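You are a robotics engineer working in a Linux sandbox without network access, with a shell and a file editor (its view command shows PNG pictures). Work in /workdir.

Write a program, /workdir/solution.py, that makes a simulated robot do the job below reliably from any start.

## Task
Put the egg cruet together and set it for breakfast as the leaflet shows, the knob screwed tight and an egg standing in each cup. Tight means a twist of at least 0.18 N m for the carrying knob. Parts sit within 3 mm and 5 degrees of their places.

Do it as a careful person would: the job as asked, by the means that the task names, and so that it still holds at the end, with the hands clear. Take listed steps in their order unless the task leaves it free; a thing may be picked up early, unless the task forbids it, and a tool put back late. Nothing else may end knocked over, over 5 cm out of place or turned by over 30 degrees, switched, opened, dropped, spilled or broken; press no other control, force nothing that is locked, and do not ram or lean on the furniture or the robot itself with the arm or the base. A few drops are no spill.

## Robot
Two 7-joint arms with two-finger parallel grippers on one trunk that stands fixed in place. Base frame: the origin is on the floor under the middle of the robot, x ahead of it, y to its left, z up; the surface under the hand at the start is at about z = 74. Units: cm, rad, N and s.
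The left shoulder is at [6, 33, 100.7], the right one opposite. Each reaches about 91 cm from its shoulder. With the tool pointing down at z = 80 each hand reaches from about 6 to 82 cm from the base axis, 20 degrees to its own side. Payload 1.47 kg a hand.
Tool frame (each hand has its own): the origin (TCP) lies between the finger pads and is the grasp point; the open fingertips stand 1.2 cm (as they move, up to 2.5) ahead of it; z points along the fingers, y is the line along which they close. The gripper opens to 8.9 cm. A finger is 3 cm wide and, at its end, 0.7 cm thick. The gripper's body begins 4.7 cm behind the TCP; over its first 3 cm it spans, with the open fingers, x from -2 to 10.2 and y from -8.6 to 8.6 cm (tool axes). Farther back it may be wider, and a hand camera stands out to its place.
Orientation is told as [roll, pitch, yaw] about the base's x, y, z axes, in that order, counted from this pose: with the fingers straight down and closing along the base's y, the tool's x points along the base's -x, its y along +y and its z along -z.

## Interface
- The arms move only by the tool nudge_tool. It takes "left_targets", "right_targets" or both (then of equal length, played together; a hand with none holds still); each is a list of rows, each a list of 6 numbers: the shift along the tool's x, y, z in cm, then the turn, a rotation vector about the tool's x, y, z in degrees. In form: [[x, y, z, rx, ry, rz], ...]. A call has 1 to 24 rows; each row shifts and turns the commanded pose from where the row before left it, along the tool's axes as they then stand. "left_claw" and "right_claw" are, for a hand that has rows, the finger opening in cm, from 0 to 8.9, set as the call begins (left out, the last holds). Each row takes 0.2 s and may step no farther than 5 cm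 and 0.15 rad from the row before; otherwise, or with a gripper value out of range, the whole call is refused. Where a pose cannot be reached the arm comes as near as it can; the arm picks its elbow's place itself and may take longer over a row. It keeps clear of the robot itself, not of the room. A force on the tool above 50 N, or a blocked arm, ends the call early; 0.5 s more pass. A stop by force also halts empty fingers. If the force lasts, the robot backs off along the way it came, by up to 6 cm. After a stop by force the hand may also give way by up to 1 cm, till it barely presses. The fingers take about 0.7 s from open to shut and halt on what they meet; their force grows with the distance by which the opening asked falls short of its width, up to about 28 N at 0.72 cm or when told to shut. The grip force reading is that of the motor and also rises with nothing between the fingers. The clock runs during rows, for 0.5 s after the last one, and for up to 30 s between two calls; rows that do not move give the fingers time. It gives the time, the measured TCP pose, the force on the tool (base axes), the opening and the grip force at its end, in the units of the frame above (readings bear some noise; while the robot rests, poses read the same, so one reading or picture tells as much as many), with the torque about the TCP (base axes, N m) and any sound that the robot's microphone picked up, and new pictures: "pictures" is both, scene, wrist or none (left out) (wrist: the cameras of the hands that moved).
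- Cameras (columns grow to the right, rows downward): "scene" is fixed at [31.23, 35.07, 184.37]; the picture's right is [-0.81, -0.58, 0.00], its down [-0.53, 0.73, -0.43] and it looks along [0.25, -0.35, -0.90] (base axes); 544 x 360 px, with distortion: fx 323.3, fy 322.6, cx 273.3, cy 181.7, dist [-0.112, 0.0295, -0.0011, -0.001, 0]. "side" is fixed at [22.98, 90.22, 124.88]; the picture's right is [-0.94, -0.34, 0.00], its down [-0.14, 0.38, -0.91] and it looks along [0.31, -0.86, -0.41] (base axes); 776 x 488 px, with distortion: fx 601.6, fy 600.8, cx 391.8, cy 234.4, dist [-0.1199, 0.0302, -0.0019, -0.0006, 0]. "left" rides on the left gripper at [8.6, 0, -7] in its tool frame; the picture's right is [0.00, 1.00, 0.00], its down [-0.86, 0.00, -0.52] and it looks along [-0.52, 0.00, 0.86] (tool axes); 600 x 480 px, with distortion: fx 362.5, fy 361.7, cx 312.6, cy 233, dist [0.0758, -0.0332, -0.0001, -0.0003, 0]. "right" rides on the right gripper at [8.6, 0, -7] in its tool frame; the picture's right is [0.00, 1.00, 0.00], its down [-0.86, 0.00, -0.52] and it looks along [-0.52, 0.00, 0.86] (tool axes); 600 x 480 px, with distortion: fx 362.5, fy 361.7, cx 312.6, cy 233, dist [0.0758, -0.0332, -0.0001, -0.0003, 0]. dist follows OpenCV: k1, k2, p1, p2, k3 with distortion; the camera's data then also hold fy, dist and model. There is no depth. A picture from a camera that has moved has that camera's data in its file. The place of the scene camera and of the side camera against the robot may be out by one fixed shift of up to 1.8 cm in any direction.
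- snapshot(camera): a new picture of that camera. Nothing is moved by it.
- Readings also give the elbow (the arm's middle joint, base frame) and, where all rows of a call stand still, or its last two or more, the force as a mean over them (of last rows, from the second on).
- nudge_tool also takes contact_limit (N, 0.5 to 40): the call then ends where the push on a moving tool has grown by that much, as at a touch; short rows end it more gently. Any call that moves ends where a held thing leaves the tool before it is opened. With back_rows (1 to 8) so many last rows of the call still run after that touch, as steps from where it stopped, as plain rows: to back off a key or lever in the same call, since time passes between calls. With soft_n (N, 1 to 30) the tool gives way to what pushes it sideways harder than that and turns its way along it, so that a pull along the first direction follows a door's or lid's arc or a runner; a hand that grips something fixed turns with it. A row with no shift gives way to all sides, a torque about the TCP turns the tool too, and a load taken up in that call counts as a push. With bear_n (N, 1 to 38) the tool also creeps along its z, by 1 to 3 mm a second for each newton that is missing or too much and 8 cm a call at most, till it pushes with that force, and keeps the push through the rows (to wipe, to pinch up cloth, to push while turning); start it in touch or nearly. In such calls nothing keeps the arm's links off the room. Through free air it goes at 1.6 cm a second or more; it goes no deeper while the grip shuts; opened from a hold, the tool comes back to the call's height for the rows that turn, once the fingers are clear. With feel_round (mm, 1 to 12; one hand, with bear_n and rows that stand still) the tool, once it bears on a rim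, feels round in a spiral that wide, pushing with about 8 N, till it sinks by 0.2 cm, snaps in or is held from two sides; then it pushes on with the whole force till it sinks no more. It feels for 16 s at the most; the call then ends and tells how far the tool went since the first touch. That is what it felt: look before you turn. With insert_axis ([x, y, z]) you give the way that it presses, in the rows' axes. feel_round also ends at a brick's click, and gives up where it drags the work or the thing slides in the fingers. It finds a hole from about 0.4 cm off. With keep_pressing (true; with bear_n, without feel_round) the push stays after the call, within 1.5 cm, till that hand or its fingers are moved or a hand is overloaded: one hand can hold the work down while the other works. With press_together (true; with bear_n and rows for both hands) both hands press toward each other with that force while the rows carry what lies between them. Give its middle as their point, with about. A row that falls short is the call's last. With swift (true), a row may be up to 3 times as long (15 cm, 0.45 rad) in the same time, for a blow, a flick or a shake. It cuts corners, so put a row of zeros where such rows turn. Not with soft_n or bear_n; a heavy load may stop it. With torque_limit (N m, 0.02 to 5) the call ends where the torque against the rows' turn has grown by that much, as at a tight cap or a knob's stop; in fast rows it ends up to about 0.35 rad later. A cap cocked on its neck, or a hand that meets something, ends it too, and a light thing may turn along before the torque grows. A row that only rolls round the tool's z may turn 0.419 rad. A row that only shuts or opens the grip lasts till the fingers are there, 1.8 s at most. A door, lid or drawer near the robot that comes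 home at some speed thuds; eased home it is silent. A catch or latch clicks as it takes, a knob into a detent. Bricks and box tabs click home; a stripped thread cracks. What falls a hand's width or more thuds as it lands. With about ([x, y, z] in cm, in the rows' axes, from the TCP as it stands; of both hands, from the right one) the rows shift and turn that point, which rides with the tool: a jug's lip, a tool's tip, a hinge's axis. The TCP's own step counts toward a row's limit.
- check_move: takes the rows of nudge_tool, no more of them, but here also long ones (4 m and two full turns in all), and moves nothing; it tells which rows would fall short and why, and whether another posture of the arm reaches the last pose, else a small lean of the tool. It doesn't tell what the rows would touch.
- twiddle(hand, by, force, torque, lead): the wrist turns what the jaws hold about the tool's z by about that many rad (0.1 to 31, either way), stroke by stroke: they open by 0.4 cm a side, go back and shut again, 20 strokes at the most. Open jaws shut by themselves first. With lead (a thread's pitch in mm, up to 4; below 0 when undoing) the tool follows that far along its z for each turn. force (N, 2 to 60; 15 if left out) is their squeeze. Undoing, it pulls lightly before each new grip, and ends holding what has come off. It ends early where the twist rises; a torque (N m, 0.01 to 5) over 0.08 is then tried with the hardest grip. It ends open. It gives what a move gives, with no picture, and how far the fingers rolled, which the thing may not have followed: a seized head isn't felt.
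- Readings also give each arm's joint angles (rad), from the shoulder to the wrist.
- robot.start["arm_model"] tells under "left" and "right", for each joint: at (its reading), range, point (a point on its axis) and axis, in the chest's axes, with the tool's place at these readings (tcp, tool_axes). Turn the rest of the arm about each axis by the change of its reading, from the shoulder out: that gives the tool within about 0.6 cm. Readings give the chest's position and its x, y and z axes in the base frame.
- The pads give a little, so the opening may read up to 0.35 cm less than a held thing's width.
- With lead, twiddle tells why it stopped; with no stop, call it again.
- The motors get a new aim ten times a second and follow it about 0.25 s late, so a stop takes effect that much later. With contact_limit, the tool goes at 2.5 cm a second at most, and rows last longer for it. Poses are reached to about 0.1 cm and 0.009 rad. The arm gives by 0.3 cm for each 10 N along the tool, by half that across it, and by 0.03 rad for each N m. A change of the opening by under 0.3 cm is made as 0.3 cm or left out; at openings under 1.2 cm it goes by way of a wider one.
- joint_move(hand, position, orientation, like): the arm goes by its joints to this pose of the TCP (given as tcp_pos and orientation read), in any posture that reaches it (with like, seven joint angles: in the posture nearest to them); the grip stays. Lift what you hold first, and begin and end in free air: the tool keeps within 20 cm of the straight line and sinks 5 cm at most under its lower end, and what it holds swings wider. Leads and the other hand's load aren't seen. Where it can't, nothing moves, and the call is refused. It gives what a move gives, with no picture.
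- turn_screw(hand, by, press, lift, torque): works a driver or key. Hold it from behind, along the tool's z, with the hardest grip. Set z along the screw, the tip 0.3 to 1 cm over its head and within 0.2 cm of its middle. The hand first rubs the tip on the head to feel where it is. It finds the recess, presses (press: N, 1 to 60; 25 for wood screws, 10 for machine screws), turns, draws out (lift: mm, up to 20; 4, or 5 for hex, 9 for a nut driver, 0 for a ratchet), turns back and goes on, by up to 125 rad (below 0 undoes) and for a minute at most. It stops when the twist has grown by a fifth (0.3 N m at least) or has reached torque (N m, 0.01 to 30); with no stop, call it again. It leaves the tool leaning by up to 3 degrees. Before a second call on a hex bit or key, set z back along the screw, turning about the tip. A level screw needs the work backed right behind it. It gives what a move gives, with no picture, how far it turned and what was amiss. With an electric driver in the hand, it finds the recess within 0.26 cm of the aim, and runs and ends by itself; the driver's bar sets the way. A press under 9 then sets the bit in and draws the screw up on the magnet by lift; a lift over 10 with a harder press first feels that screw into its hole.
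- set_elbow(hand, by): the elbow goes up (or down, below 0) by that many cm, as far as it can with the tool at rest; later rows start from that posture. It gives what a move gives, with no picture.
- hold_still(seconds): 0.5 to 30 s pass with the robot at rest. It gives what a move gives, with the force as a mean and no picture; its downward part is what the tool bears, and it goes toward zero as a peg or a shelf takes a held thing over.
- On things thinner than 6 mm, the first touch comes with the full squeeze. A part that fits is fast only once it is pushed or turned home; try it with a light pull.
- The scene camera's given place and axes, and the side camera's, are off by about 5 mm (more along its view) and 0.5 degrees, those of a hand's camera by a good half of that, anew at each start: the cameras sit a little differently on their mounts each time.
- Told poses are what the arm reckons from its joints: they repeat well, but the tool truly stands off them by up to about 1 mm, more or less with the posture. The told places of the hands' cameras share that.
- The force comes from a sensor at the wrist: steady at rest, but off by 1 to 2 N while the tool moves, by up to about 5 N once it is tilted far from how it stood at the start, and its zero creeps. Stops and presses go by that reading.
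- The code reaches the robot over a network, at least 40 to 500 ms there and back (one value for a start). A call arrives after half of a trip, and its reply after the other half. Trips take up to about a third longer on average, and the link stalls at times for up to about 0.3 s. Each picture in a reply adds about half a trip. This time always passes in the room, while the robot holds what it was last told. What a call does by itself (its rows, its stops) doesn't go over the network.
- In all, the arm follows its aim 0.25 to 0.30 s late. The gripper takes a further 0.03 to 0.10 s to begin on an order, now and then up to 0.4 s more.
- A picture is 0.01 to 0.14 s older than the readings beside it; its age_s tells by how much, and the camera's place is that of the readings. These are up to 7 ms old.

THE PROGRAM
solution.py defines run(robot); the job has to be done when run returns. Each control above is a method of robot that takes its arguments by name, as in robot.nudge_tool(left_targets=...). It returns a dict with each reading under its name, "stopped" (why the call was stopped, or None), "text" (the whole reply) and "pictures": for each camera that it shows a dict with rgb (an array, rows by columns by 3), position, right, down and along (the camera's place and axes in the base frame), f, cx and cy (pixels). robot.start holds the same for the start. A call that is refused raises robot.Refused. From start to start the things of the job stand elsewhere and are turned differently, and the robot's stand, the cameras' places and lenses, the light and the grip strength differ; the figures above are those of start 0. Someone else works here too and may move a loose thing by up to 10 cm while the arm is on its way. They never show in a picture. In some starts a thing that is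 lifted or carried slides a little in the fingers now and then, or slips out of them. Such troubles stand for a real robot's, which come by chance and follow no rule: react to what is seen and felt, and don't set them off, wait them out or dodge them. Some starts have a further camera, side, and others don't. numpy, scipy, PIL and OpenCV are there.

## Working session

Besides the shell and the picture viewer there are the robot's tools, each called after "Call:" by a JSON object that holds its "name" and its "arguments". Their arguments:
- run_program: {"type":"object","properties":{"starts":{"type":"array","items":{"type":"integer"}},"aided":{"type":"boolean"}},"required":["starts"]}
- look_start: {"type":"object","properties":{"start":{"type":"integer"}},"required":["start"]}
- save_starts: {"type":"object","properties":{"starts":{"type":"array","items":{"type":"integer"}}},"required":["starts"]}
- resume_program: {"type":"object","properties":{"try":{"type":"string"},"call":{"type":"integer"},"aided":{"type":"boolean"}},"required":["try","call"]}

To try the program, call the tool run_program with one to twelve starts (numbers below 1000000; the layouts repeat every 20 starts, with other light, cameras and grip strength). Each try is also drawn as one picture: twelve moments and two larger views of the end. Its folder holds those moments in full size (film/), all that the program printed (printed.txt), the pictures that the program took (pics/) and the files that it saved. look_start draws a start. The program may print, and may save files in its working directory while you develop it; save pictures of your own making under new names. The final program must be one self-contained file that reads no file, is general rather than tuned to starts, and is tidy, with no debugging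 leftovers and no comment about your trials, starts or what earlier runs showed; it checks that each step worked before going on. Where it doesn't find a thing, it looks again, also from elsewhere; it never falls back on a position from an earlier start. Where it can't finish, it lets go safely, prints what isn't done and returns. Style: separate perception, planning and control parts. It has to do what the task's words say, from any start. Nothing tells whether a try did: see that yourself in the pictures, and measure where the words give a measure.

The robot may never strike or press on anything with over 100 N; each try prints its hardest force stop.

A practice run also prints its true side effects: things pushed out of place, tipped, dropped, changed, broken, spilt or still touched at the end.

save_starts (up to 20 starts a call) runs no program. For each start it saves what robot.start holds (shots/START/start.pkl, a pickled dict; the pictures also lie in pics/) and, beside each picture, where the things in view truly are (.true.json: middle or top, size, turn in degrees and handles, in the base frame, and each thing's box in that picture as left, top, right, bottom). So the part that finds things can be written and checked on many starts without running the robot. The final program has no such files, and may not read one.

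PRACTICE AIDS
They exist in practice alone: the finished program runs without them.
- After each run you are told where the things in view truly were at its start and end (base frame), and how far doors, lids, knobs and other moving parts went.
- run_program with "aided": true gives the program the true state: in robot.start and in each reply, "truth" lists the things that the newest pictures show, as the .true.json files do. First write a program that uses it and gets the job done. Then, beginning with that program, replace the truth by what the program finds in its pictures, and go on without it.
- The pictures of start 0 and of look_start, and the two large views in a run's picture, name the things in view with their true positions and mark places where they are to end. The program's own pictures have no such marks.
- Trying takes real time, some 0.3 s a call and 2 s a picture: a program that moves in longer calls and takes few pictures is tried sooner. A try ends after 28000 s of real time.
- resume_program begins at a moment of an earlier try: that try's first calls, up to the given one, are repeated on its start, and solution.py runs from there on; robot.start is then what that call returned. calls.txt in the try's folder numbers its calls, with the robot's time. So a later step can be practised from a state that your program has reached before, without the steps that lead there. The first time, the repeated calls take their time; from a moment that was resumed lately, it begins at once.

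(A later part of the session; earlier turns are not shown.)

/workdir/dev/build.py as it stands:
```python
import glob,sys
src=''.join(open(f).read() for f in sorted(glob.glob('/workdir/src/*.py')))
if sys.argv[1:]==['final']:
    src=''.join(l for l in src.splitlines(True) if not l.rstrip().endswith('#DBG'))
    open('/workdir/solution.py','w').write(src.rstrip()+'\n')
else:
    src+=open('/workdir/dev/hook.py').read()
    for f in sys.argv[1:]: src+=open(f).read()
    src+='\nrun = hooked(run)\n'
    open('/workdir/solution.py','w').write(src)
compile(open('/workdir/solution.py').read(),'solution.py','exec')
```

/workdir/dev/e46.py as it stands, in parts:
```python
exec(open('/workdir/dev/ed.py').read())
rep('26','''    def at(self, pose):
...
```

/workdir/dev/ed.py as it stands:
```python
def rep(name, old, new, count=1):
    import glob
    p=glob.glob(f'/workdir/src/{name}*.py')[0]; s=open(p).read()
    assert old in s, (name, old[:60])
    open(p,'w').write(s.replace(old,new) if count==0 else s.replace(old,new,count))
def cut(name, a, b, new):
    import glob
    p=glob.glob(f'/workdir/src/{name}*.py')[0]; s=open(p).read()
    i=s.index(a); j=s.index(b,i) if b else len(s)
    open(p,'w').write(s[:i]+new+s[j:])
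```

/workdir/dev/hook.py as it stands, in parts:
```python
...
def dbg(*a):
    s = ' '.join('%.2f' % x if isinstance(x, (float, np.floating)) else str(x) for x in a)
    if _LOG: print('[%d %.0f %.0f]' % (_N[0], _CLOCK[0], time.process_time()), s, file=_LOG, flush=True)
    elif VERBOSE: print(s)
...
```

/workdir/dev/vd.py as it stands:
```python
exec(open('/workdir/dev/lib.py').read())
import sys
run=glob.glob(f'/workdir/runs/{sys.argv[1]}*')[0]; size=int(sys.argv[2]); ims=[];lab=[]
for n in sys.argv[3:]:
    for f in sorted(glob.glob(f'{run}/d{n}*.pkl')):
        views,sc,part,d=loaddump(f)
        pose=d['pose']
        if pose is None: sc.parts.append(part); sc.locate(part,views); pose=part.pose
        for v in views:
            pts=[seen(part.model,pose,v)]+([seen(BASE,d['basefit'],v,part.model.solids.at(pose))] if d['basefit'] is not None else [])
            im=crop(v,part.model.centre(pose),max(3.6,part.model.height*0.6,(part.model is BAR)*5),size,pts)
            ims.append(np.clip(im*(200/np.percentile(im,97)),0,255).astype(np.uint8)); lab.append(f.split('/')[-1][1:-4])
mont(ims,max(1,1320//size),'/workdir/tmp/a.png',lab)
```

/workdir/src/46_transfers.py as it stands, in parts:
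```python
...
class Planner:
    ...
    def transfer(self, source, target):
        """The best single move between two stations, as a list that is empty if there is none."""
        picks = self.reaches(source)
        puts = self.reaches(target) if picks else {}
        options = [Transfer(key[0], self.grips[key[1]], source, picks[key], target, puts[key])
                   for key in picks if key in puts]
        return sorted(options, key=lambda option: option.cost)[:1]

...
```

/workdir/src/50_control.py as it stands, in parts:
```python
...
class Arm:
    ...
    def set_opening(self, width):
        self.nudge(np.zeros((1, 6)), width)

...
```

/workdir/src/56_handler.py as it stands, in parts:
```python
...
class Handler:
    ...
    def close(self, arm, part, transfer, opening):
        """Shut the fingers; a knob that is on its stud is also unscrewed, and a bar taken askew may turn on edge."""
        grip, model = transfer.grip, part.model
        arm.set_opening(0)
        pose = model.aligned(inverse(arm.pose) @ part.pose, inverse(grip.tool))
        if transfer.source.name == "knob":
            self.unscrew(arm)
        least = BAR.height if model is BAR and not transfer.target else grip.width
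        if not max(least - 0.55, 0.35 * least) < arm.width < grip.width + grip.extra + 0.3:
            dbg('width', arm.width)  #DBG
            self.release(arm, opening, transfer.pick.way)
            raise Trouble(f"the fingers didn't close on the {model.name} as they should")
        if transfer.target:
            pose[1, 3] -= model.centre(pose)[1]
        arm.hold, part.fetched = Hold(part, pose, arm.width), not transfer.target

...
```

```bash
cd /workdir; python dev/sm.py 024 83 96 97 | cut -c1-420
```

```text
=== start 83 
  column@81: L0>0 l0.02 d(0.04,0.0) 
  spoon bar@106: L8>0@t999 <askew 2.61 [0.11 1.93 2.58] q 0.81 0.81 0.6 [78.42 44.17 79.38] t2 h-176 ERR [-0.08 0.27 4> <way down [48.52 -6.32 74.49] t0 h0 0.85> SLID@116(0.14,2) l-0.05 L0>0 l0.01 d(0.03,0.0) 
  knob@151: L40>45@t0 SLID@161(0.10,1) l-0.10 L0>0 l0.56 tw15.0 tw15.0 tw8.0 d(0.02,0.1) !!@196 the cup is not where it was; <gone []> 
  cup 1@271: L8>8 l0.58 p0.62 f(-0.02,-0.01,-0.13) d(0.05,0.0) 
  cup 2@297: L0>0 l0.55 p0.55 f(-0.14,-0.01,-0.19) d(0.11,0.0) 
  cup 3@325: L8>7 l0.67 p0.67 f(-0.18,0.13,-0.18) d(0.12,0.1) 
  cup 4@356: L15>4@t79 SLID@368(0.20,4) l0.07 R49>30 l0.09 d(0.12,0.0) 
  egg 1@405: R15>15 l0.06 d(0.09,1.1) 
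  egg 2@434: R16>15 l0.10 d(0.10,1.4) 
  egg 3@464: R0>0 l0.07 d(0.13,2.5) 
  egg 4@487: R41>45@t0 l0.47 R4>0 l0.07 d(0.10,1.0) 
  salt pot@542: R8>8@t0 l-0.06 L0>0 l0.04 d(0.09,0.1) 
  pepper pot@593: R0>0 SLID@604(1.63,1) <way down pepper pot [63.65 -6.24 77.67] t0 h79 0.24> l-0.08 d(0.13,0.1) 
  spoon 1@622: R7>7 l-0.02 d(0.08,2.2) 
  spoon 2@653: R15>15 l-0.07 d(0.14,1.7) 
  spoon 3@688: R1>0 l-0.09 d(0.19,1.6) 
  spoon 4@717: R23>22 SLID@729(0.17,1) l-0.11 d(0.15,1.4) END 784 calls 1970s cpu 181
=== start 96 
  column@77: L0>0 l0.03 d(0.05,0.1) 
  spoon bar@106: L0>0 <width 0.00> !!@114 the fingers didn't close on the spoon bar as they should; <gone [('spoon bar', '[76.81 34.89 75.25] t0 h-139')]> L0>0 SLID@199(0.16,0) l-0.06 d(0.05,0.1) 
  knob@217: L15>15@t0 l-0.18 L0>0 l0.60 tw15.0 tw15.0 tw7.5 d(0.00,0.1) 
  cup 1@268: L7>7 SLID@278(0.38,2) <way down cup 1 [68.05 -0.82 77.09] t0 h-66 2.01> l0.51 d(0.06,0.1) 
  cup 2@295: L0>0 l0.53 d(0.05,0.1) 
  cup 3@321: L15>15 l0.52 d(0.07,0.1) 
  cup 4@349: L0>0 l0.52 d(0.02,0.1) 
  egg 1@382: R15>15 !!@392 the egg slipped out of the fingers; <gone []> R15>15 SLID@474(0.59,1) <way down egg 1 [68.05 -0.81 79.69] t0 h-66 0.44> l0.34 d(0.16,1.1) 
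  egg 2@496: L0>0 l0.07 d(0.08,0.6) 
  egg 3@526: R41>45@t0 l0.50 R2>0 l0.08 d(0.11,3.7) 
  egg 4@579: R15>2@t88 l0.02 R52>45@t0 l0.67 p0.63 l0.62 p0.61 R6>0 l0.12 d(0.08,1.1) 
  salt pot@659: R1>0@t90 l0.08 L47>45 l-0.06 d(0.03,0.1) 
  pepper pot@714: R30>0@t999 <askew 2.93 [0.26 0.24 0.24] q 0.68 1.00 0.7 [ 81.05 -28.86 80.17] t90 h-2 ERR [-0.15 0.14 > <way down [48.35 16.26 75.47] t90 h45 0.62> SLID@727(0.14,2) l-0.27 L44>45@t0 !!@751 the pot slipped out of the fingers; <gone []> L29>60@t0 l0.33 R0>0 l0.08 d(0.08,0.1) 
  spoon 1@880: R1>0 l-0.11 d(0.15,3.5) 
  spoon 2@913: R16>15 l-0.08 d(0.17,1.9) 
  spoon 3@948: R1>0 l-0.12 d(0.17,1.3) 
  spoon 4@977: R23>23 l-0.00 d(0.30,1.6,6) END 1044 calls 2336s cpu 260
=== start 97 
  column@78: L0>0 l1.89 p1.08 l0.80 p0.03 d(0.09,0.0) 
  spoon bar@107: L20>20 l-0.07 d(0.04,0.0) 
  knob@134: L26>45@t0 l0.02 L0>0 l0.58 tw15.0 tw15.0 tw7.6 d(0.02,0.1) 
  cup 1@179: L0>0 l-0.10 d(0.06,0.1) 
  cup 2@208: L0>0 l-0.04 d(0.10,0.0) 
  cup 3@231: L8>7 l-0.07 d(0.05,0.1) 
  cup 4@260: L15>15 l-0.09 d(0.04,0.0) 
  egg 1@288: L8>8 l0.01 d(0.12,1.3) 
  egg 2@315: L16>15 SLID@330(0.24,0) l0.10 d(0.14,0.5) 
  egg 3@349: R0>0 l-0.02 d(0.05,1.2) 
  egg 4@377: L24>60@t0 l0.36 R2>0 l0.03 d(0.08,0.8) 
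  salt pot@439: R26>0@t90 SLID@456(0.19,0) l-0.12 L44>45 l0.69 p0.22 d(0.10,0.1) 
  pepper pot@497: R17>0@t999 <askew 2.87 [0.37 9.32 9.32] q 0.69 1.00 0.7 [ 81.72 -18.39 81.34] t61 h-9 ERR [0.02 0.01 4> <way down [48.31 21.01 75.51] t90 h-135 0.23> SLID@513(0.34,7) <way down [48.31 21.01 75.51] t90 h-135 1.36> l-0.21 R59>30 SLID@541(0.48,7) <way down pepper pot [63.25 -1.49 77.74] t0 h101 0.47> l0.11 d(0.07,0.1) 
  spoon 1@560: R15>15 l-0.06 d(0.14,3.4) 
  spoon 2@593: R15>15 <<nudge_tool stopped in row 1 (right hand): the force on the tool passed its limit at 50 N (the readings a>> l-0.09 d(0.19,1.5) 
  spoon 3@629: R15>15 l-0.11 d(0.17,0.6) 
  spoon 4@661: R23>22 l-0.09 d(0.09,0.5) END 726 calls 1678s cpu 151
```

```bash
cd /workdir; grep -n ">>" runs/024_start97/log.txt | grep -v "touch" | cut -c1-260
```

```text
72:[165 383 39]    >> twiddle None | fingers rolled: 14.992 | strokes: 6
74:[166 442 39]    >> twiddle None | fingers rolled: 14.992 | strokes: 6
76:[167 487 39]    >> twiddle the twist at the wrist rose to the torque asked for | fingers rolled: 7.557 | strokes: 5
277:[600 1424 145]    >> nudge_tool stopped in row 1 (right hand): the force on the tool passed its limit at 50 N (the readings are from after the stop) | stops so far: 1, the hardest at 50 N
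```

```bash
cd /workdir; W=220 dev/lg 024_start97 590 615; sed -n 594,606p runs/024_start97/calls.txt; echo; W=220 dev/lg 024_start96 100 118; echo;  W=220 dev/lg 024_start83 186 272; python dev/vd.py 024_start97 420 598 601
```

```text
593 locate spoon [73.81 -23.95 80.68] t1 h-162 q 0.74 1.00 1.6 ERR [-0.09 0.05 -0.02] tt 0
593 plan spoon 2 ['R:0.2+0.9+6.7(t15>15)']
598 ready [0.01 0.04 0.] q 0.60 0.94 0.8 opening 3.10
600 >> 1 : the force on the tool passed its limit at 50 N (the readings are from after the stop) | stops so far: 1, the hardest at 50 N
601 held 0.43 [0. 0. -0.] q 0.60 0.68 0.5 ERR [-0.14 0.1 0.06] tt 0
606 follow spoon [-0.32 0.01 0.12 0.15 -0. 0.01] [-0.07 -2.36 0.02] q 0.61 0.64 still 0.64 was 0.69 
606 aim ERR [-10.52 21.25 9.23] tt 0
606 drift spoon bar [0. 0. -0.] q 0.79 0.26
609 >> 16 : touch | stops so far: 1, the hardest at 50 N
609 lowered [-0.02 -0. -0.09] [0.4 0.5 -0.6] 0.43
594 1411.0 s joint_move
595 1413.1 s joint_move
596 1415.1 s joint_move
597 1417.1 s joint_move
598 1418.6 s nudge_tool
599 1422.4 s nudge_tool
600 1423.6 s nudge_tool
601 1424.6 s nudge_tool
602 1428.1 s nudge_tool
603 1429.4 s joint_move
604 1431.0 s joint_move
605 1432.6 s joint_move
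606 1433.6 s nudge_tool

100 locate column [63.29 2.69 78.14] t0 h-120 q 0.70 0.96 1.8 ERR [20.29 -18.31 1.74] tt 0
100 drift base [0. -0. 0.] q 0.94 1.92
100 deviation column [0.05 0.05 0.05] [-0.05 -0.01 -0.]
106 locate spoon bar [76.85 34.82 75.25] t0 h-150 q 0.84 1.00 2.0 ERR [-0.05 0.22 -0.15] tt 0
106 plan spoon bar ['L:0.0+5.2+1.2(t0>0)']
110 ready [-0.04 0.06 0.] q 0.87 0.87 1.0 opening 5.00
112 width 0.00
114 TROUBLE the fingers didn't close on the spoon bar as they should
115 LOOK AGAIN

192 locate knob [63.48 2.69 84.36] t0 h-79 q 0.67 0.99 2.0 
192 drift base [-0. -0. 0.] q 0.94 1.29
192 deviation knob [0.02 0.05 0.05] [-0.02 -0. 0.]
196 tipped [62.9 21.89 76.95] t0 h35 0.36 [63.06 21.66 76.8] t25 h-35 0.14
196 near [67.03 27.05 76.95] t0 h-85 0.40
196 locate cup [62.9 21.89 76.95] t0 h35 q 0.42 0.78 2.0 ERR [0. 0.09 -0.15] tt 0
196 TROUBLE the cup is not where it was
197 LOOK AGAIN
265 tipped [62.34 20.07 76.22] t3 h33 0.06 [64.89 23.77 76.79] t66 h-149 0.06
265 near [67.2 27.01 76.95] t0 h-52 0.72
265 locate cup [67.2 27.01 76.95] t0 h-52 q 0.76 0.93 2.0 ERR [4.3 5.21 -0.15] tt 0
265 gone []
271 locate cup [67.29 26.9 76.95] t0 h-162 q 0.78 0.97 2.0 ERR [4.39 5.1 -0.15] tt 0
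271 plan cup 1 ['L:1.4+0.0+2.7(t8>8)']
```

View /workdir/tmp/a.png

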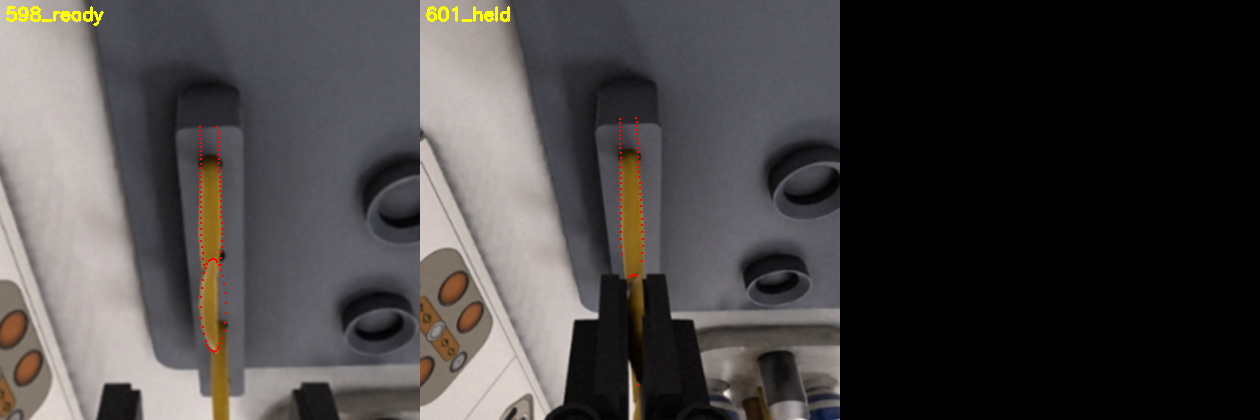

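```bash
cd /workdir; cat src/24_hand.py; ls runs/024_start97 | grep -v pkl; ls runs/024_start97/pics | tail -5; ls runs/024_start97/pics | grep -E "^(598|601|599|600)"
```

```text
CAMERA = frame(np.column_stack([Y, unit([-0.8551, 0, -0.5185]), unit([-0.5185, 0, 0.8551])]), (8.6, 0, -7))
FULL_OPENING = 8.9
WRIST_BEHIND, WRIST_ASIDE, ARM_LENGTH = 24.65, 7.6, 64.9


def fingertip(width):
    """How far the fingertips stand ahead of the tool's origin; they swing on links."""
    return np.sqrt(5.5 ** 2 - (np.asarray(width) / 2 - 0.9) ** 2) - 3.0


# Spheres (x, y, z, radius) round the hand. A finger's are counted from the middle of its pad's tip.
FINGER_SPHERES = np.array([(x, 0.35, z, 0.37) for x in span(1.2, 0.6) for z in (-0.36, -0.85)]
                          + [(x, y, -0.1, 0.1) for x in (-1.4, 1.4) for y in (0.1, 0.6)]
                          + [(x, 0.65, z, 0.67) for x in span(0.9, 0.9) for z in (-1.6, -2.5, -3.4, -4.3)]
                          + [(0, y, z, 1.5) for y, z in ((0.8, -5.3), (1.9, -6.1), (3.0, -6.9), (4.0, -7.7))])
PALM_SPHERES = np.array([(0, y, -7.1, 2.6) for y in span(3.1, 1.55)]
                        + [(0, -2, -10, 3.7), (0, 2, -10, 3.7), (0, -0.8, -13.5, 4.4), (0, 0.8, -13.5, 4.4),
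                           (0, 0, -17, 5), (0, 0, -21, 5), (0, -5.4, -16.7, 1.8), (-4.4, 0, -9.4, 2.2),
                           (-4.4, 0, -11.2, 2.2), (9.3, 0, -8.5, 2.6), (7, 0, -10.3, 1.3), (5, 0, -11.6, 1.3)])
HAND_RADII = np.concatenate([FINGER_SPHERES[:, 3], FINGER_SPHERES[:, 3], PALM_SPHERES[:, 3]])
# Spheres (link, x, outward, z, radius) round the arm, from its shoulder, with all joints at zero.
ARM_SPHERES = np.array([(1, 0, 0, 12, 5), (2, 0, 0, 20, 5), (2, 4, 0, 28, 5.5), (3, 5.25, 6.3, 29.3, 4.7),
                        (3, 1, 6.3, 37, 4.7), (3, -2.5, 1, 42, 4.7), (4, -2.5, 0, 49, 4.5), (4, -2.5, 6, 56, 3.8),
                        (4, -2.5, 6, 63.55, 4.2), (5, -2.5, 0, 63.55, 4.5), (5, -10.1, 0, 62, 4.8)])


def hand_centres(widths):
    """The centres of the hand's spheres in the tool's frame, for one opening or many."""
    widths = np.asarray(widths, float)
    tips = np.multiply.outer(widths / 2, Y) + np.multiply.outer(fingertip(widths), Z)
    finger = FINGER_SPHERES[:, :3] + tips[..., None, :]
    palm = np.broadcast_to(PALM_SPHERES[:, :3], widths.shape + (len(PALM_SPHERES), 3))
    return np.concatenate([finger, finger * [1, -1, 1], palm], -2)


def finger_solids(width):
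    """The fingers as they stand in their own camera's sight."""
    tip, pad = fingertip(width), width / 2
    finger = box((-1.7, 1.7), (pad - 0.1, pad + 1.45), (tip - 5, tip + 0.15)) \
        + box((-1.6, 1.6), (pad - 0.4, pad + 5.5), (tip - 9, tip - 3.8))
    return finger + finger.at(turn(Z, 180))


calls.txt
film
film.png
log.txt
pics
printed.txt
solution.py
774_left.png
779_left.json
779_left.png
783_left.json
783_left.png
598_right.json
598_right.png
```

```bash
cd /workdir; cat > dev/e47.py <<'E'
exec(open('/workdir/dev/ed.py').read())
rep('56','''        grip, model = transfer.grip, part.model
        arm.set_opening(0)
''','''        grip, model = transfer.grip, part.model
        before, force = arm.pose, arm.force  #DBG
        arm.set_opening(0)
        dbg('closed', model.name, arm.width, (arm.force - force) @ arm.pose[:3, :3], (arm.pose - before)[:3, 3] @ arm.pose[:3, :3])  #DBG
''')
E
python dev/e47.py; cd dev; python build.py; cd ..; W=200 dev/lg 024_start96 115 200 "locate|found|near" | head; grep "found spoon bar" runs/024_start96/log.txt | cut -c1-160
```

```text
184 near [70.94 32.88 75.25] t0 h79 0.12
184 locate spoon bar [78.54 35.31 75.4] t47 h2 q 0.51 0.00 2.0 ERR [1.64 0.71 0.] tt 0
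189 locate spoon bar [68.98 33.17 75.25] t0 h-97 q 0.86 1.00 2.0 ERR [-7.92 -1.43 -0.15] tt 0
[72 118 7] found spoon bar [76.82 34.94 75.25] t0 h-133 q 0.91 ERR [-0.08  0.34 -0.15] truth tilt 0
[184 354 35] found spoon bar [68.99 33.21 75.25] t0 h132 q 0.84 ERR [-7.91 -1.39 -0.15] truth tilt 0
```

View /workdir/runs/024_start96/film.png

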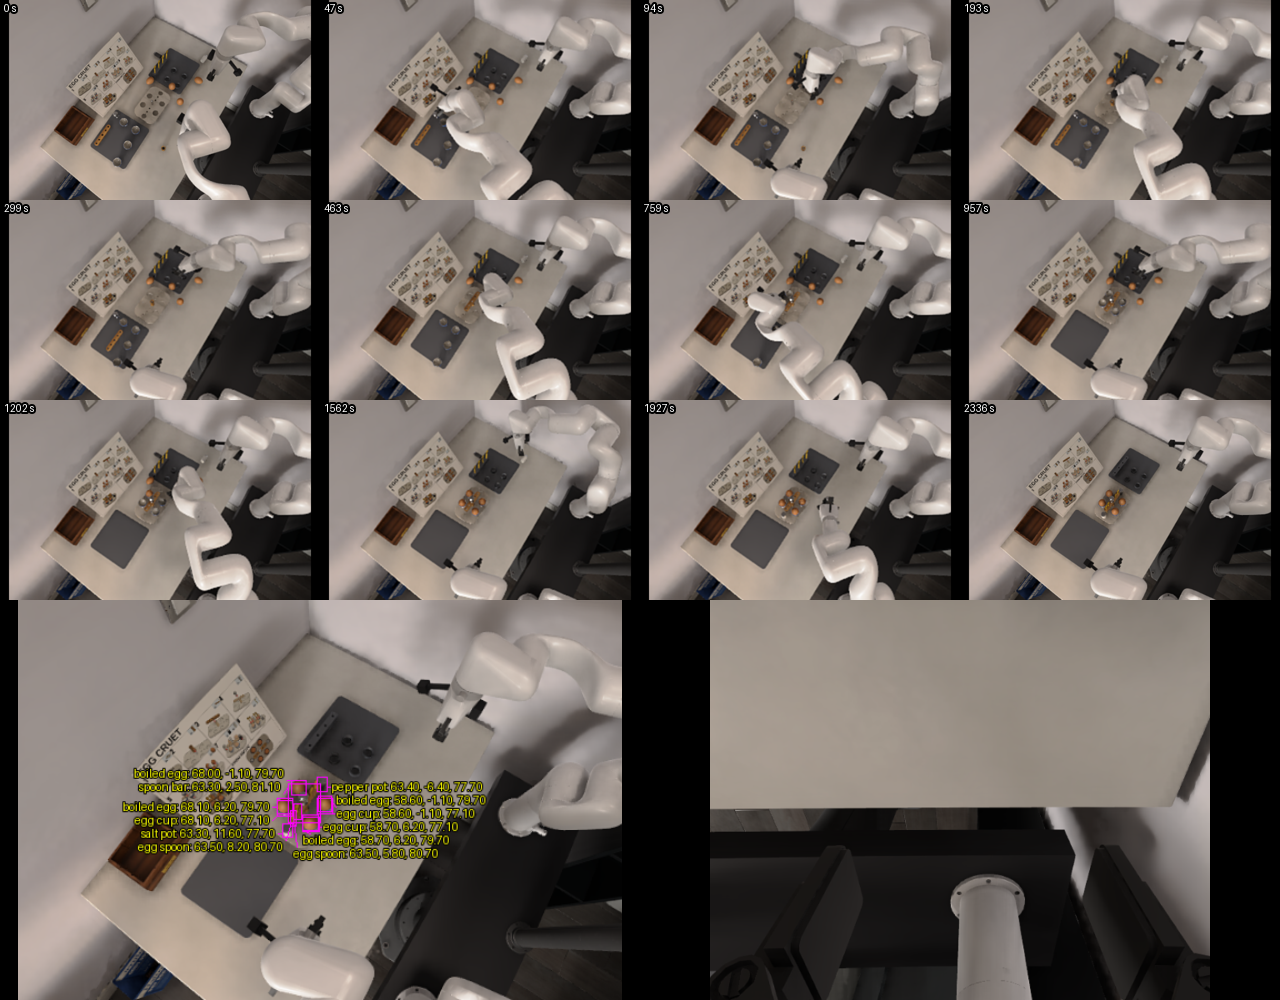

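Call:
{"name": "run_program", "arguments": {"starts": [88,92,98,99,84,89]}}

```text
start 88: the program ran to its end; ended at 1797 s after 707 calls; force stops 0; side effects: none; picture: runs/025_start88/film.png
truly, at the start (base frame, cm): wooden column middle [37.6, 19.4, 76.4], turned 26.0 degrees; spoon bar middle [72.5, 33.5, 75.4], turned -75.0 degrees; egg cup middle [53.1, 34.8, 77.1], turned -88.0 degrees; boiled egg middle [41.9, -25.6, 76.8], turned 55.0 degrees; egg cup middle [72.2, 15.5, 77.1], turned 115.0 degrees; boiled egg middle [42.7, -34.0, 76.2], turned -80.0 degrees; egg cup middle [62.2, 37.4, 77.1], turned -129.0 degrees; boiled egg middle [54.4, -35.7, 77.7], turned 26.0 degrees; egg cup middle [64.0, 27.1, 77.1], turned 136.0 degrees; boiled egg middle [78.6, -40.1, 76.2], turned -58.0 degrees; egg spoon middle [68.9, -20.5, 80.7], turned -90.0 degrees; egg spoon middle [68.9, -25.0, 80.7], turned -90.0 degrees; egg spoon middle [68.9, -29.5, 80.7], turned -90.0 degrees; egg spoon middle [68.9, -34.0, 80.7], turned -90.0 degrees; salt pot middle [62.6, -33.2, 77.7], turned 112.0 degrees; pepper pot middle [59.4, -18.3, 77.7], turned -3.0 degrees
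truly, at the end (base frame, cm): wooden column middle [58.4, -2.5, 78.1], turned -47.0 degrees; spoon bar middle [58.4, -2.5, 81.1], turned -90.0 degrees; egg cup middle [63.0, -6.1, 77.1], turned 81.0 degrees; boiled egg middle [63.2, 1.1, 79.7], turned 52.0 degrees; egg cup middle [53.7, 1.1, 77.1], turned 119.0 degrees; boiled egg middle [53.8, -6.1, 79.7], turned -100.0 degrees; egg cup middle [53.7, -6.1, 77.1], turned 46.0 degrees; boiled egg middle [63.0, -6.1, 79.7], turned 29.0 degrees; egg cup middle [63.2, 1.1, 77.1], turned 164.0 degrees; boiled egg middle [53.7, 1.1, 79.7], turned 128.0 degrees; egg spoon middle [58.4, -5.8, 80.7], turned -89.0 degrees; egg spoon middle [58.4, 0.7, 80.7], turned -89.0 degrees; egg spoon middle [58.3, -8.3, 80.7], turned -89.0 degrees; egg spoon middle [58.4, 3.2, 80.7], turned 91.0 degrees; salt pot middle [58.4, 6.6, 77.7], turned -123.0 degrees; pepper pot middle [58.4, -11.5, 77.7], turned -118.0 degrees
the cruet is put together and set

start 92: the program ran to its end; ended at 1717 s after 812 calls; force stops 0; side effects: none; picture: runs/025_start92/film.png
truly, at the start (base frame, cm): wooden column middle [38.1, 23.2, 76.4], turned -176.0 degrees; spoon bar middle [76.0, 33.6, 75.4], turned 88.0 degrees; egg cup middle [59.3, 22.9, 77.1], turned -157.0 degrees; boiled egg middle [44.8, -17.0, 76.1], turned 39.0 degrees; egg cup middle [67.8, 18.0, 77.1], turned -179.0 degrees; boiled egg middle [51.2, -23.3, 76.8], turned 53.0 degrees; egg cup middle [59.2, 41.3, 77.1], turned -98.0 degrees; boiled egg middle [66.3, -21.0, 77.7], turned 70.0 degrees; egg cup middle [66.4, 36.0, 77.1], turned -10.0 degrees; boiled egg middle [76.8, -42.5, 76.1], turned 0.0 degrees; egg spoon middle [73.9, -14.9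, 80.7], turned -87.0 degrees; egg spoon middle [74.2, -19.4, 80.7], turned -87.0 degrees; egg spoon middle [74.4, -23.9, 80.7], turned -87.0 degrees; egg spoon middle [74.7, -28.4, 80.7], turned -87.0 degrees; salt pot middle [63.5, -14.0, 77.7], turned -29.0 degrees; pepper pot middle [63.2, -34.9, 77.7], turned -160.0 degrees
truly, at the end (base frame, cm): wooden column middle [63.4, 2.5, 78.1], turned -75.0 degrees; spoon bar middle [63.4, 2.5, 81.1], turned -90.0 degrees; egg cup middle [68.2, -1.0, 77.1], turned -167.0 degrees; boiled egg middle [58.7, -1.0, 79.7], turned 147.0 degrees; egg cup middle [58.7, 6.1, 77.1], turned 175.0 degrees; boiled egg middle [68.2, -1.0, 79.7], turned -150.0 degrees; egg cup middle [68.1, 6.1, 77.1], turned 89.0 degrees; boiled egg middle [68.1, 6.1, 79.7], turned 70.0 degrees; egg cup middle [58.7, -1.1, 77.1], turned 179.0 degrees; boiled egg middle [58.7, 6.1, 79.7], turned 37.0 degrees; egg spoon middle [63.5, 8.4, 80.7], turned -90.0 degrees; egg spoon middle [63.4, -3.3, 80.7], turned -89.0 degrees; egg spoon middle [63.3, 5.8, 80.7], turned -90.0 degrees; egg spoon middle [63.6, -0.6, 80.7], turned 90.0 degrees; salt pot middle [63.4, 11.5, 77.7], turned -85.0 degrees; pepper pot middle [63.4, -6.5, 77.7], turned 105.0 degrees
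setback: the egg slipped out of the fingers
the cruet is put together and set

start 98: the program ran to its end; ended at 1310 s after 607 calls; force stops 0; side effects: none; picture: runs/025_start98/film.png
truly, at the start (base frame, cm): wooden column middle [50.7, 21.2, 77.3], turned 5.0 degrees; spoon bar middle [70.1, 30.8, 75.4], turned -91.0 degrees; egg cup middle [52.6, 36.0, 77.1], turned -91.0 degrees; boiled egg middle [42.5, -28.0, 76.8], turned -81.0 degrees; egg cup middle [62.4, 20.6, 77.1], turned 76.0 degrees; boiled egg middle [44.0, -18.4, 76.8], turned -33.0 degrees; egg cup middle [60.1, 39.8, 77.1], turned 37.0 degrees; boiled egg middle [61.3, -39.8, 77.7], turned -166.0 degrees; egg cup middle [59.5, 30.1, 77.1], turned 3.0 degrees; boiled egg middle [69.5, -40.1, 77.7], turned -5.0 degrees; egg spoon middle [68.9, -20.5, 80.7], turned -90.0 degrees; egg spoon middle [68.9, -25.0, 80.7], turned -90.0 degrees; egg spoon middle [68.9, -29.5, 80.7], turned -90.0 degrees; egg spoon middle [68.9, -34.0, 80.7], turned -90.0 degrees; salt pot middle [72.4, -30.4, 77.7], turned 175.0 degrees; pepper pot middle [58.4, -33.6, 77.7], turned 63.0 degrees
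truly, at the end (base frame, cm): wooden column middle [58.4, -2.4, 78.1], turned 24.0 degrees; spoon bar middle [58.4, -2.5, 81.1], turned -90.0 degrees; egg cup middle [53.7, 1.1, 77.1], turned -109.0 degrees; boiled egg middle [53.7, 1.1, 79.7], turned -90.0 degrees; egg cup middle [53.7, -6.1, 77.1], turned -94.0 degrees; boiled egg middle [63.2, 1.1, 79.7], turned -36.0 degrees; egg cup middle [63.2, 1.1, 77.1], turned 37.0 degrees; boiled egg middle [63.1, -6.1, 79.7], turned -156.0 degrees; egg cup middle [63.0, -6.1, 77.1], turned 174.0 degrees; boiled egg middle [53.7, -6.1, 79.7], turned 40.0 degrees; egg spoon middle [58.5, -5.6, 80.7], turned -90.0 degrees; egg spoon middle [58.4, 0.8, 80.7], turned -90.0 degrees; egg spoon middle [58.4, -8.2, 80.7], turned -90.0 degrees; egg spoon middle [58.4, 3.2, 80.7], turned 90.0 degrees; salt pot middle [72.4, -30.4, 77.7], turned 175.0 degrees; pepper pot middle [58.4, -11.5, 77.7], turned 19.0 degrees
  return _methods._mean(a, axis=axis, dtype=dtype,
  ret = ret.dtype.type(ret / rcount)
the cruet is put together and set

start 99: the program ran to its end; ended at 2038 s after 814 calls; force stops 0; side effects: none; picture: runs/025_start99/film.png
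truly, at the start (base frame, cm): wooden column middle [47.8, 23.2, 76.4], turned 129.0 degrees; spoon bar middle [77.7, 32.7, 75.4], turned 116.0 degrees; egg cup middle [66.3, 31.6, 77.1], turned 37.0 degrees; boiled egg middle [51.2, -12.1, 76.8], turned -6.0 degrees; egg cup middle [60.3, 20.9, 77.1], turned -98.0 degrees; boiled egg middle [47.6, -21.1, 76.8], turned -60.0 degrees; egg cup middle [57.8, 49.2, 76.0], turned 143.0 degrees; boiled egg middle [65.6, -15.6, 77.9], turned -91.0 degrees; egg cup middle [67.9, 18.8, 77.1], turned 92.0 degrees; boiled egg middle [68.3, -27.1, 77.7], turned 164.0 degrees; egg spoon middle [74.2, -14.3, 80.7], turned -91.0 degrees; egg spoon middle [74.1, -18.8, 80.7], turned -91.0 degrees; egg spoon middle [74.0, -23.3, 80.7], turned -91.0 degrees; egg spoon middle [73.8, -27.8, 80.7], turned -91.0 degrees; salt pot middle [81.9, -30.4, 75.4], turned -92.0 degrees; pepper pot middle [60.4, -35.2, 77.7], turned 158.0 degrees
truly, at the end (base frame, cm): wooden column middle [63.3, 2.5, 78.1], turned 135.0 degrees; spoon bar middle [63.4, 2.5, 81.1], turned 90.0 degrees; egg cup middle [68.1, 6.2, 77.1], turned -130.0 degrees; boiled egg middle [68.1, 6.2, 79.7], turned 40.0 degrees; egg cup middle [58.7, -1.0, 77.1], turned 90.0 degrees; boiled egg middle [68.2, -1.1, 79.7], turned 87.0 degrees; egg cup middle [58.7, 6.2, 77.1], turned 0.0 degrees; boiled egg middle [58.7, 6.2, 79.7], turned -130.0 degrees; egg cup middle [68.1, -1.0, 77.1], turned 88.0 degrees; boiled egg middle [58.7, -1.0, 79.7], turned 164.0 degrees; egg spoon middle [63.4, 8.3, 80.7], turned -90.0 degrees; egg spoon middle [63.5, -3.4, 80.7], turned -91.0 degrees; egg spoon middle [63.3, 5.8, 80.7], turned -90.0 degrees; egg spoon middle [63.4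, -0.7, 80.7], turned -90.0 degrees; salt pot middle [63.4, 11.5, 77.7], turned 129.0 degrees; pepper pot middle [63.4, -6.5, 77.7], turned 64.0 degrees
setback: the cup is not where it was
the cruet is put together and set

start 84: the program ran to its end; ended at 1625 s after 686 calls; force stops 0; side effects: none; picture: runs/025_start84/film.png
truly, at the start (base frame, cm): wooden column middle [46.9, 24.1, 76.4], turned -103.0 degrees; spoon bar middle [73.6, 42.0, 75.4], turned 87.0 degrees; egg cup middle [59.2, 41.7, 77.1], turned -88.0 degrees; boiled egg middle [48.7, -24.1, 76.8], turned 27.0 degrees; egg cup middle [65.4, 26.6, 77.1], turned 19.0 degrees; boiled egg middle [50.5, -35.1, 76.8], turned -169.0 degrees; egg cup middle [67.7, 42.0, 77.1], turned -88.0 degrees; boiled egg middle [60.6, -14.0, 77.7], turned -157.0 degrees; egg cup middle [67.9, 33.5, 77.1], turned -88.0 degrees; boiled egg middle [69.1, -25.5, 77.7], turned 171.0 degrees; egg spoon middle [73.9, -15.5, 80.7], turned -90.0 degrees; egg spoon middle [73.9, -20.0, 80.7], turned -90.0 degrees; egg spoon middle [73.9, -24.5, 80.7], turned -90.0 degrees; egg spoon middle [73.9, -29.0, 80.7], turned -90.0 degrees; salt pot middle [58.9, -38.6, 77.7], turned 136.0 degrees; pepper pot middle [81.8, -31.1, 75.4], turned 89.0 degrees
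truly, at the end (base frame, cm): wooden column middle [63.3, 2.5, 78.1], turned -90.0 degrees; spoon bar middle [63.4, 2.6, 81.1], turned -90.0 degrees; egg cup middle [68.0, -1.0, 77.1], turned -121.0 degrees; boiled egg middle [58.6, -1.1, 79.7], turned 20.0 degrees; egg cup middle [58.6, 6.1, 77.1], turned 16.0 degrees; boiled egg middle [58.7, 6.2, 79.7], turned -164.0 degrees; egg cup middle [68.0, 6.1, 77.1], turned 102.0 degrees; boiled egg middle [68.0, -1.0, 79.7], turned -19.0 degrees; egg cup middle [58.6, -1.1, 77.1], turned 75.0 degrees; boiled egg middle [68.0, 6.1, 79.7], turned -160.0 degrees; egg spoon middle [63.6, 8.3, 80.7], turned -90.0 degrees; egg spoon middle [63.3, -3.2, 80.7], turned -90.0 degrees; egg spoon middle [63.5, 5.6, 80.7], turned -91.0 degrees; egg spoon middle [63.3, -0.8, 80.7], turned -90.0 degrees; salt pot middle [63.4, 11.6, 77.7], turned -149.0 degrees; pepper pot middle [63.3, -6.4, 77.7], turned 146.0 degrees
the cruet is put together and set

start 89: the program ran to its end; ended at 1754 s after 739 calls; force stops 0; side effects: none; picture: runs/025_start89/film.png
truly, at the start (base frame, cm): wooden column middle [35.3, 35.0, 76.4], turned -22.0 degrees; spoon bar middle [54.3, 18.5, 75.4], turned 165.0 degrees; egg cup middle [54.4, 35.2, 77.1], turned -93.0 degrees; boiled egg middle [44.1, -21.6, 76.8], turned -32.0 degrees; egg cup middle [58.7, 26.5, 77.1], turned 36.0 degrees; boiled egg middle [45.0, -35.9, 76.8], turned 15.0 degrees; egg cup middle [67.3, 22.0, 77.1], turned -45.0 degrees; boiled egg middle [55.4, -24.9, 77.1], turned -56.0 degrees; egg cup middle [72.5, 43.5, 76.0], turned -45.0 degrees; boiled egg middle [64.2, -30.6, 77.7], turned 13.0 degrees; egg spoon middle [68.9,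 -20.5, 80.7], turned -90.0 degrees; egg spoon middle [68.9, -25.0, 80.7], turned -90.0 degrees; egg spoon middle [68.9, -29.5, 80.7], turned -90.0 degrees; egg spoon middle [68.9, -34.0, 80.7], turned -90.0 degrees; salt pot middle [57.9, -41.2, 77.7], turned -114.0 degrees; pepper pot middle [69.9, -41.3, 77.7], turned -123.0 degrees
truly, at the end (base frame, cm): wooden column middle [58.4, -2.5, 78.1], turned 59.0 degrees; spoon bar middle [58.4, -2.5, 81.1], turned 90.0 degrees; egg cup middle [63.0, -6.0, 77.1], turned 68.0 degrees; boiled egg middle [63.2, 1.1, 79.7], turned -38.0 degrees; egg cup middle [53.7, -6.1, 77.1], turned 135.0 degrees; boiled egg middle [53.7, -6.1, 79.7], turned 37.0 degrees; egg cup middle [63.2, 1.1, 77.1], turned -33.0 degrees; boiled egg middle [53.7, 1.1, 79.7], turned -70.0 degrees; egg cup middle [53.7, 1.1, 77.1], turned -94.0 degrees; boiled egg middle [63.1, -6.0, 79.7], turned 3.0 degrees; egg spoon middle [58.5, -5.7, 80.7], turned -89.0 degrees; egg spoon middle [58.5, 0.8, 80.7], turned -90.0 degrees; egg spoon middle [58.4, -8.2, 80.7], turned -89.0 degrees; egg spoon middle [58.4, 3.2, 80.7], turned 91.0 degrees; salt pot middle [58.4, 6.6, 77.7], turned -18.0 degrees; pepper pot middle [58.4, -11.5, 77.7], turned 169.0 degrees
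setback: the cup slipped out of the fingers
the cruet is put together and set
```

```bash
cd /workdir; grep -n "pot" runs/025_start98/log.txt | sed 's/  */ /g' | cut -c1-190; ls runs/025_start98/*.pkl | sed 's/.*\///' | tr '\n' ' ' | cut -c1-1500
```

```text
19:[72 112 19] found pot [ 72.45 -30.48 77.56] t0 h-131 q 0.73 ERR [ 0.05 -0.08 -0.14] truth tilt 0
20:[72 112 19] found pot [ 58.45 -33.67 77.55] t0 h162 q 0.54 ERR [ 0.05 -0.07 -0.15] truth tilt 0
206:[405 927 82] pots [np.float32(0.7030471), np.float64(nan)]
207:[410 935 82] locate pot [ 58.35 -33.8 77.56] t0 h-144 q 0.64 1.00 2.0 ERR [-0.05 -0.2 -0.14] truth tilt 0
208:[410 935 83] plan salt pot ['R:0.0+0.1+0.1(t0>0)']
210:[414 944 83] closed pot 2.84 [0.05 0.22 0.2 ] [-0.01 0.01 -0. ]
212:[420 955 84] follow pot [-0.03 0.03 0.02 -0.02 -0. 0.02] [-0.33 -0.03 0. ] q 0.78 0.61 still 0.75 was 0.75 
219:[431 974 84] locate pot [58.54 6.44 77.65] t0 h4 q 0.63 1.00 1.6 ERR [-13.86 36.84 -0.05] truth tilt 0
222:[431 974 84] deviation salt pot [0.11 0.06 0.06] [0.1 0.06 0. ]
223:[431 974 84] pots [np.float32(0.16857684), np.float32(0.7030471)]
224:[436 981 85] locate pot [58.43 6.42 77.66] t0 h23 q 0.61 1.00 1.6 ERR [-13.97 36.82 -0.04] truth tilt 0
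225:[436 981 85] plan pepper pot ['R:0.0+0.2+0.2(t0>0)']
227:[440 990 85] closed pot 2.87 [-0.06 -0.5 -0.2 ] [-0.04 -0.01 -0.04]
229:[448 1003 86] follow pot [-0.17 0.04 0.06 -0.07 -0.01 0.06] [-0.48 -1. 0. ] q 0.69 0.67 still 0.54 was 0.76 
235:[458 1022 87] locate pot [ 58.39 -11.59 77.67] t0 h170 q 0.66 1.00 1.6 ERR [-0.01 22.01 -0.03] truth tilt 0
238:[458 1022 87] deviation pepper pot [0.08 0.07 0.07] [-0.07 0.04 -0. ]
303:[605 1307 95] confirm pot 0.63 [0.17 1.22 1.22]
304:[605 1307 95] confirm pot 0.63 [0.17 1.22 1.22]
d079_inspect.pkl d083_ready.pkl d086_held.pkl d089_aim.pkl d099_inspect.pkl d104_inspect.pkl d109_ready.pkl d112_held.pkl d115_aim.pkl d124_inspect.pkl d128_inspect.pkl d131_ready.pkl d134_held.pkl d140_aim.pkl d157_inspect.pkl d159_ready.pkl d162_held.pkl d165_aim.pkl d177_inspect.pkl d182_inspect.pkl d186_ready.pkl d189_held.pkl d196_aim.pkl d211_inspect.pkl d218_inspect.pkl d220_ready.pkl d223_held.pkl d227_aim.pkl d239_inspect.pkl d243_inspect.pkl d245_ready.pkl d248_held.pkl d253_aim.pkl d265_inspect.pkl d271_inspect.pkl d274_ready.pkl d277_held.pkl d281_aim.pkl d297_inspect.pkl d303_inspect.pkl d305_ready.pkl d308_held.pkl d313_aim.pkl d325_inspect.pkl d330_inspect.pkl d333_ready.pkl d336_held.pkl d342_aim.pkl d353_inspect.pkl d359_inspect.pkl d362_ready.pkl d365_held.pkl d370_aim.pkl d380_inspect.pkl d384_inspect.pkl d387_ready.pkl d390_held.pkl d394_aim.pkl d405_inspect.pkl d410_inspect.pkl d412_ready.pkl d415_held.pkl d420_aim.pkl d431_inspect.pkl d436_inspect.pkl d438_ready.pkl d441_held.pkl d448_aim.pkl d458_inspect.pkl d464_inspect.pkl d468_ready.pkl d471_held.pkl d474_aim.pkl d487_inspect.pkl d494_inspect.pkl d496_ready.pkl d499_held.pkl d504_aim.pkl d517_inspect.pkl d522_inspect.pkl d525_ready.pkl d528_held.pkl d531_aim.pkl d543_inspect.pkl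 d548_inspect.pkl d550_ready.pkl d553_held.pkl d560_aim.pkl d571_inspect.pkl 
```

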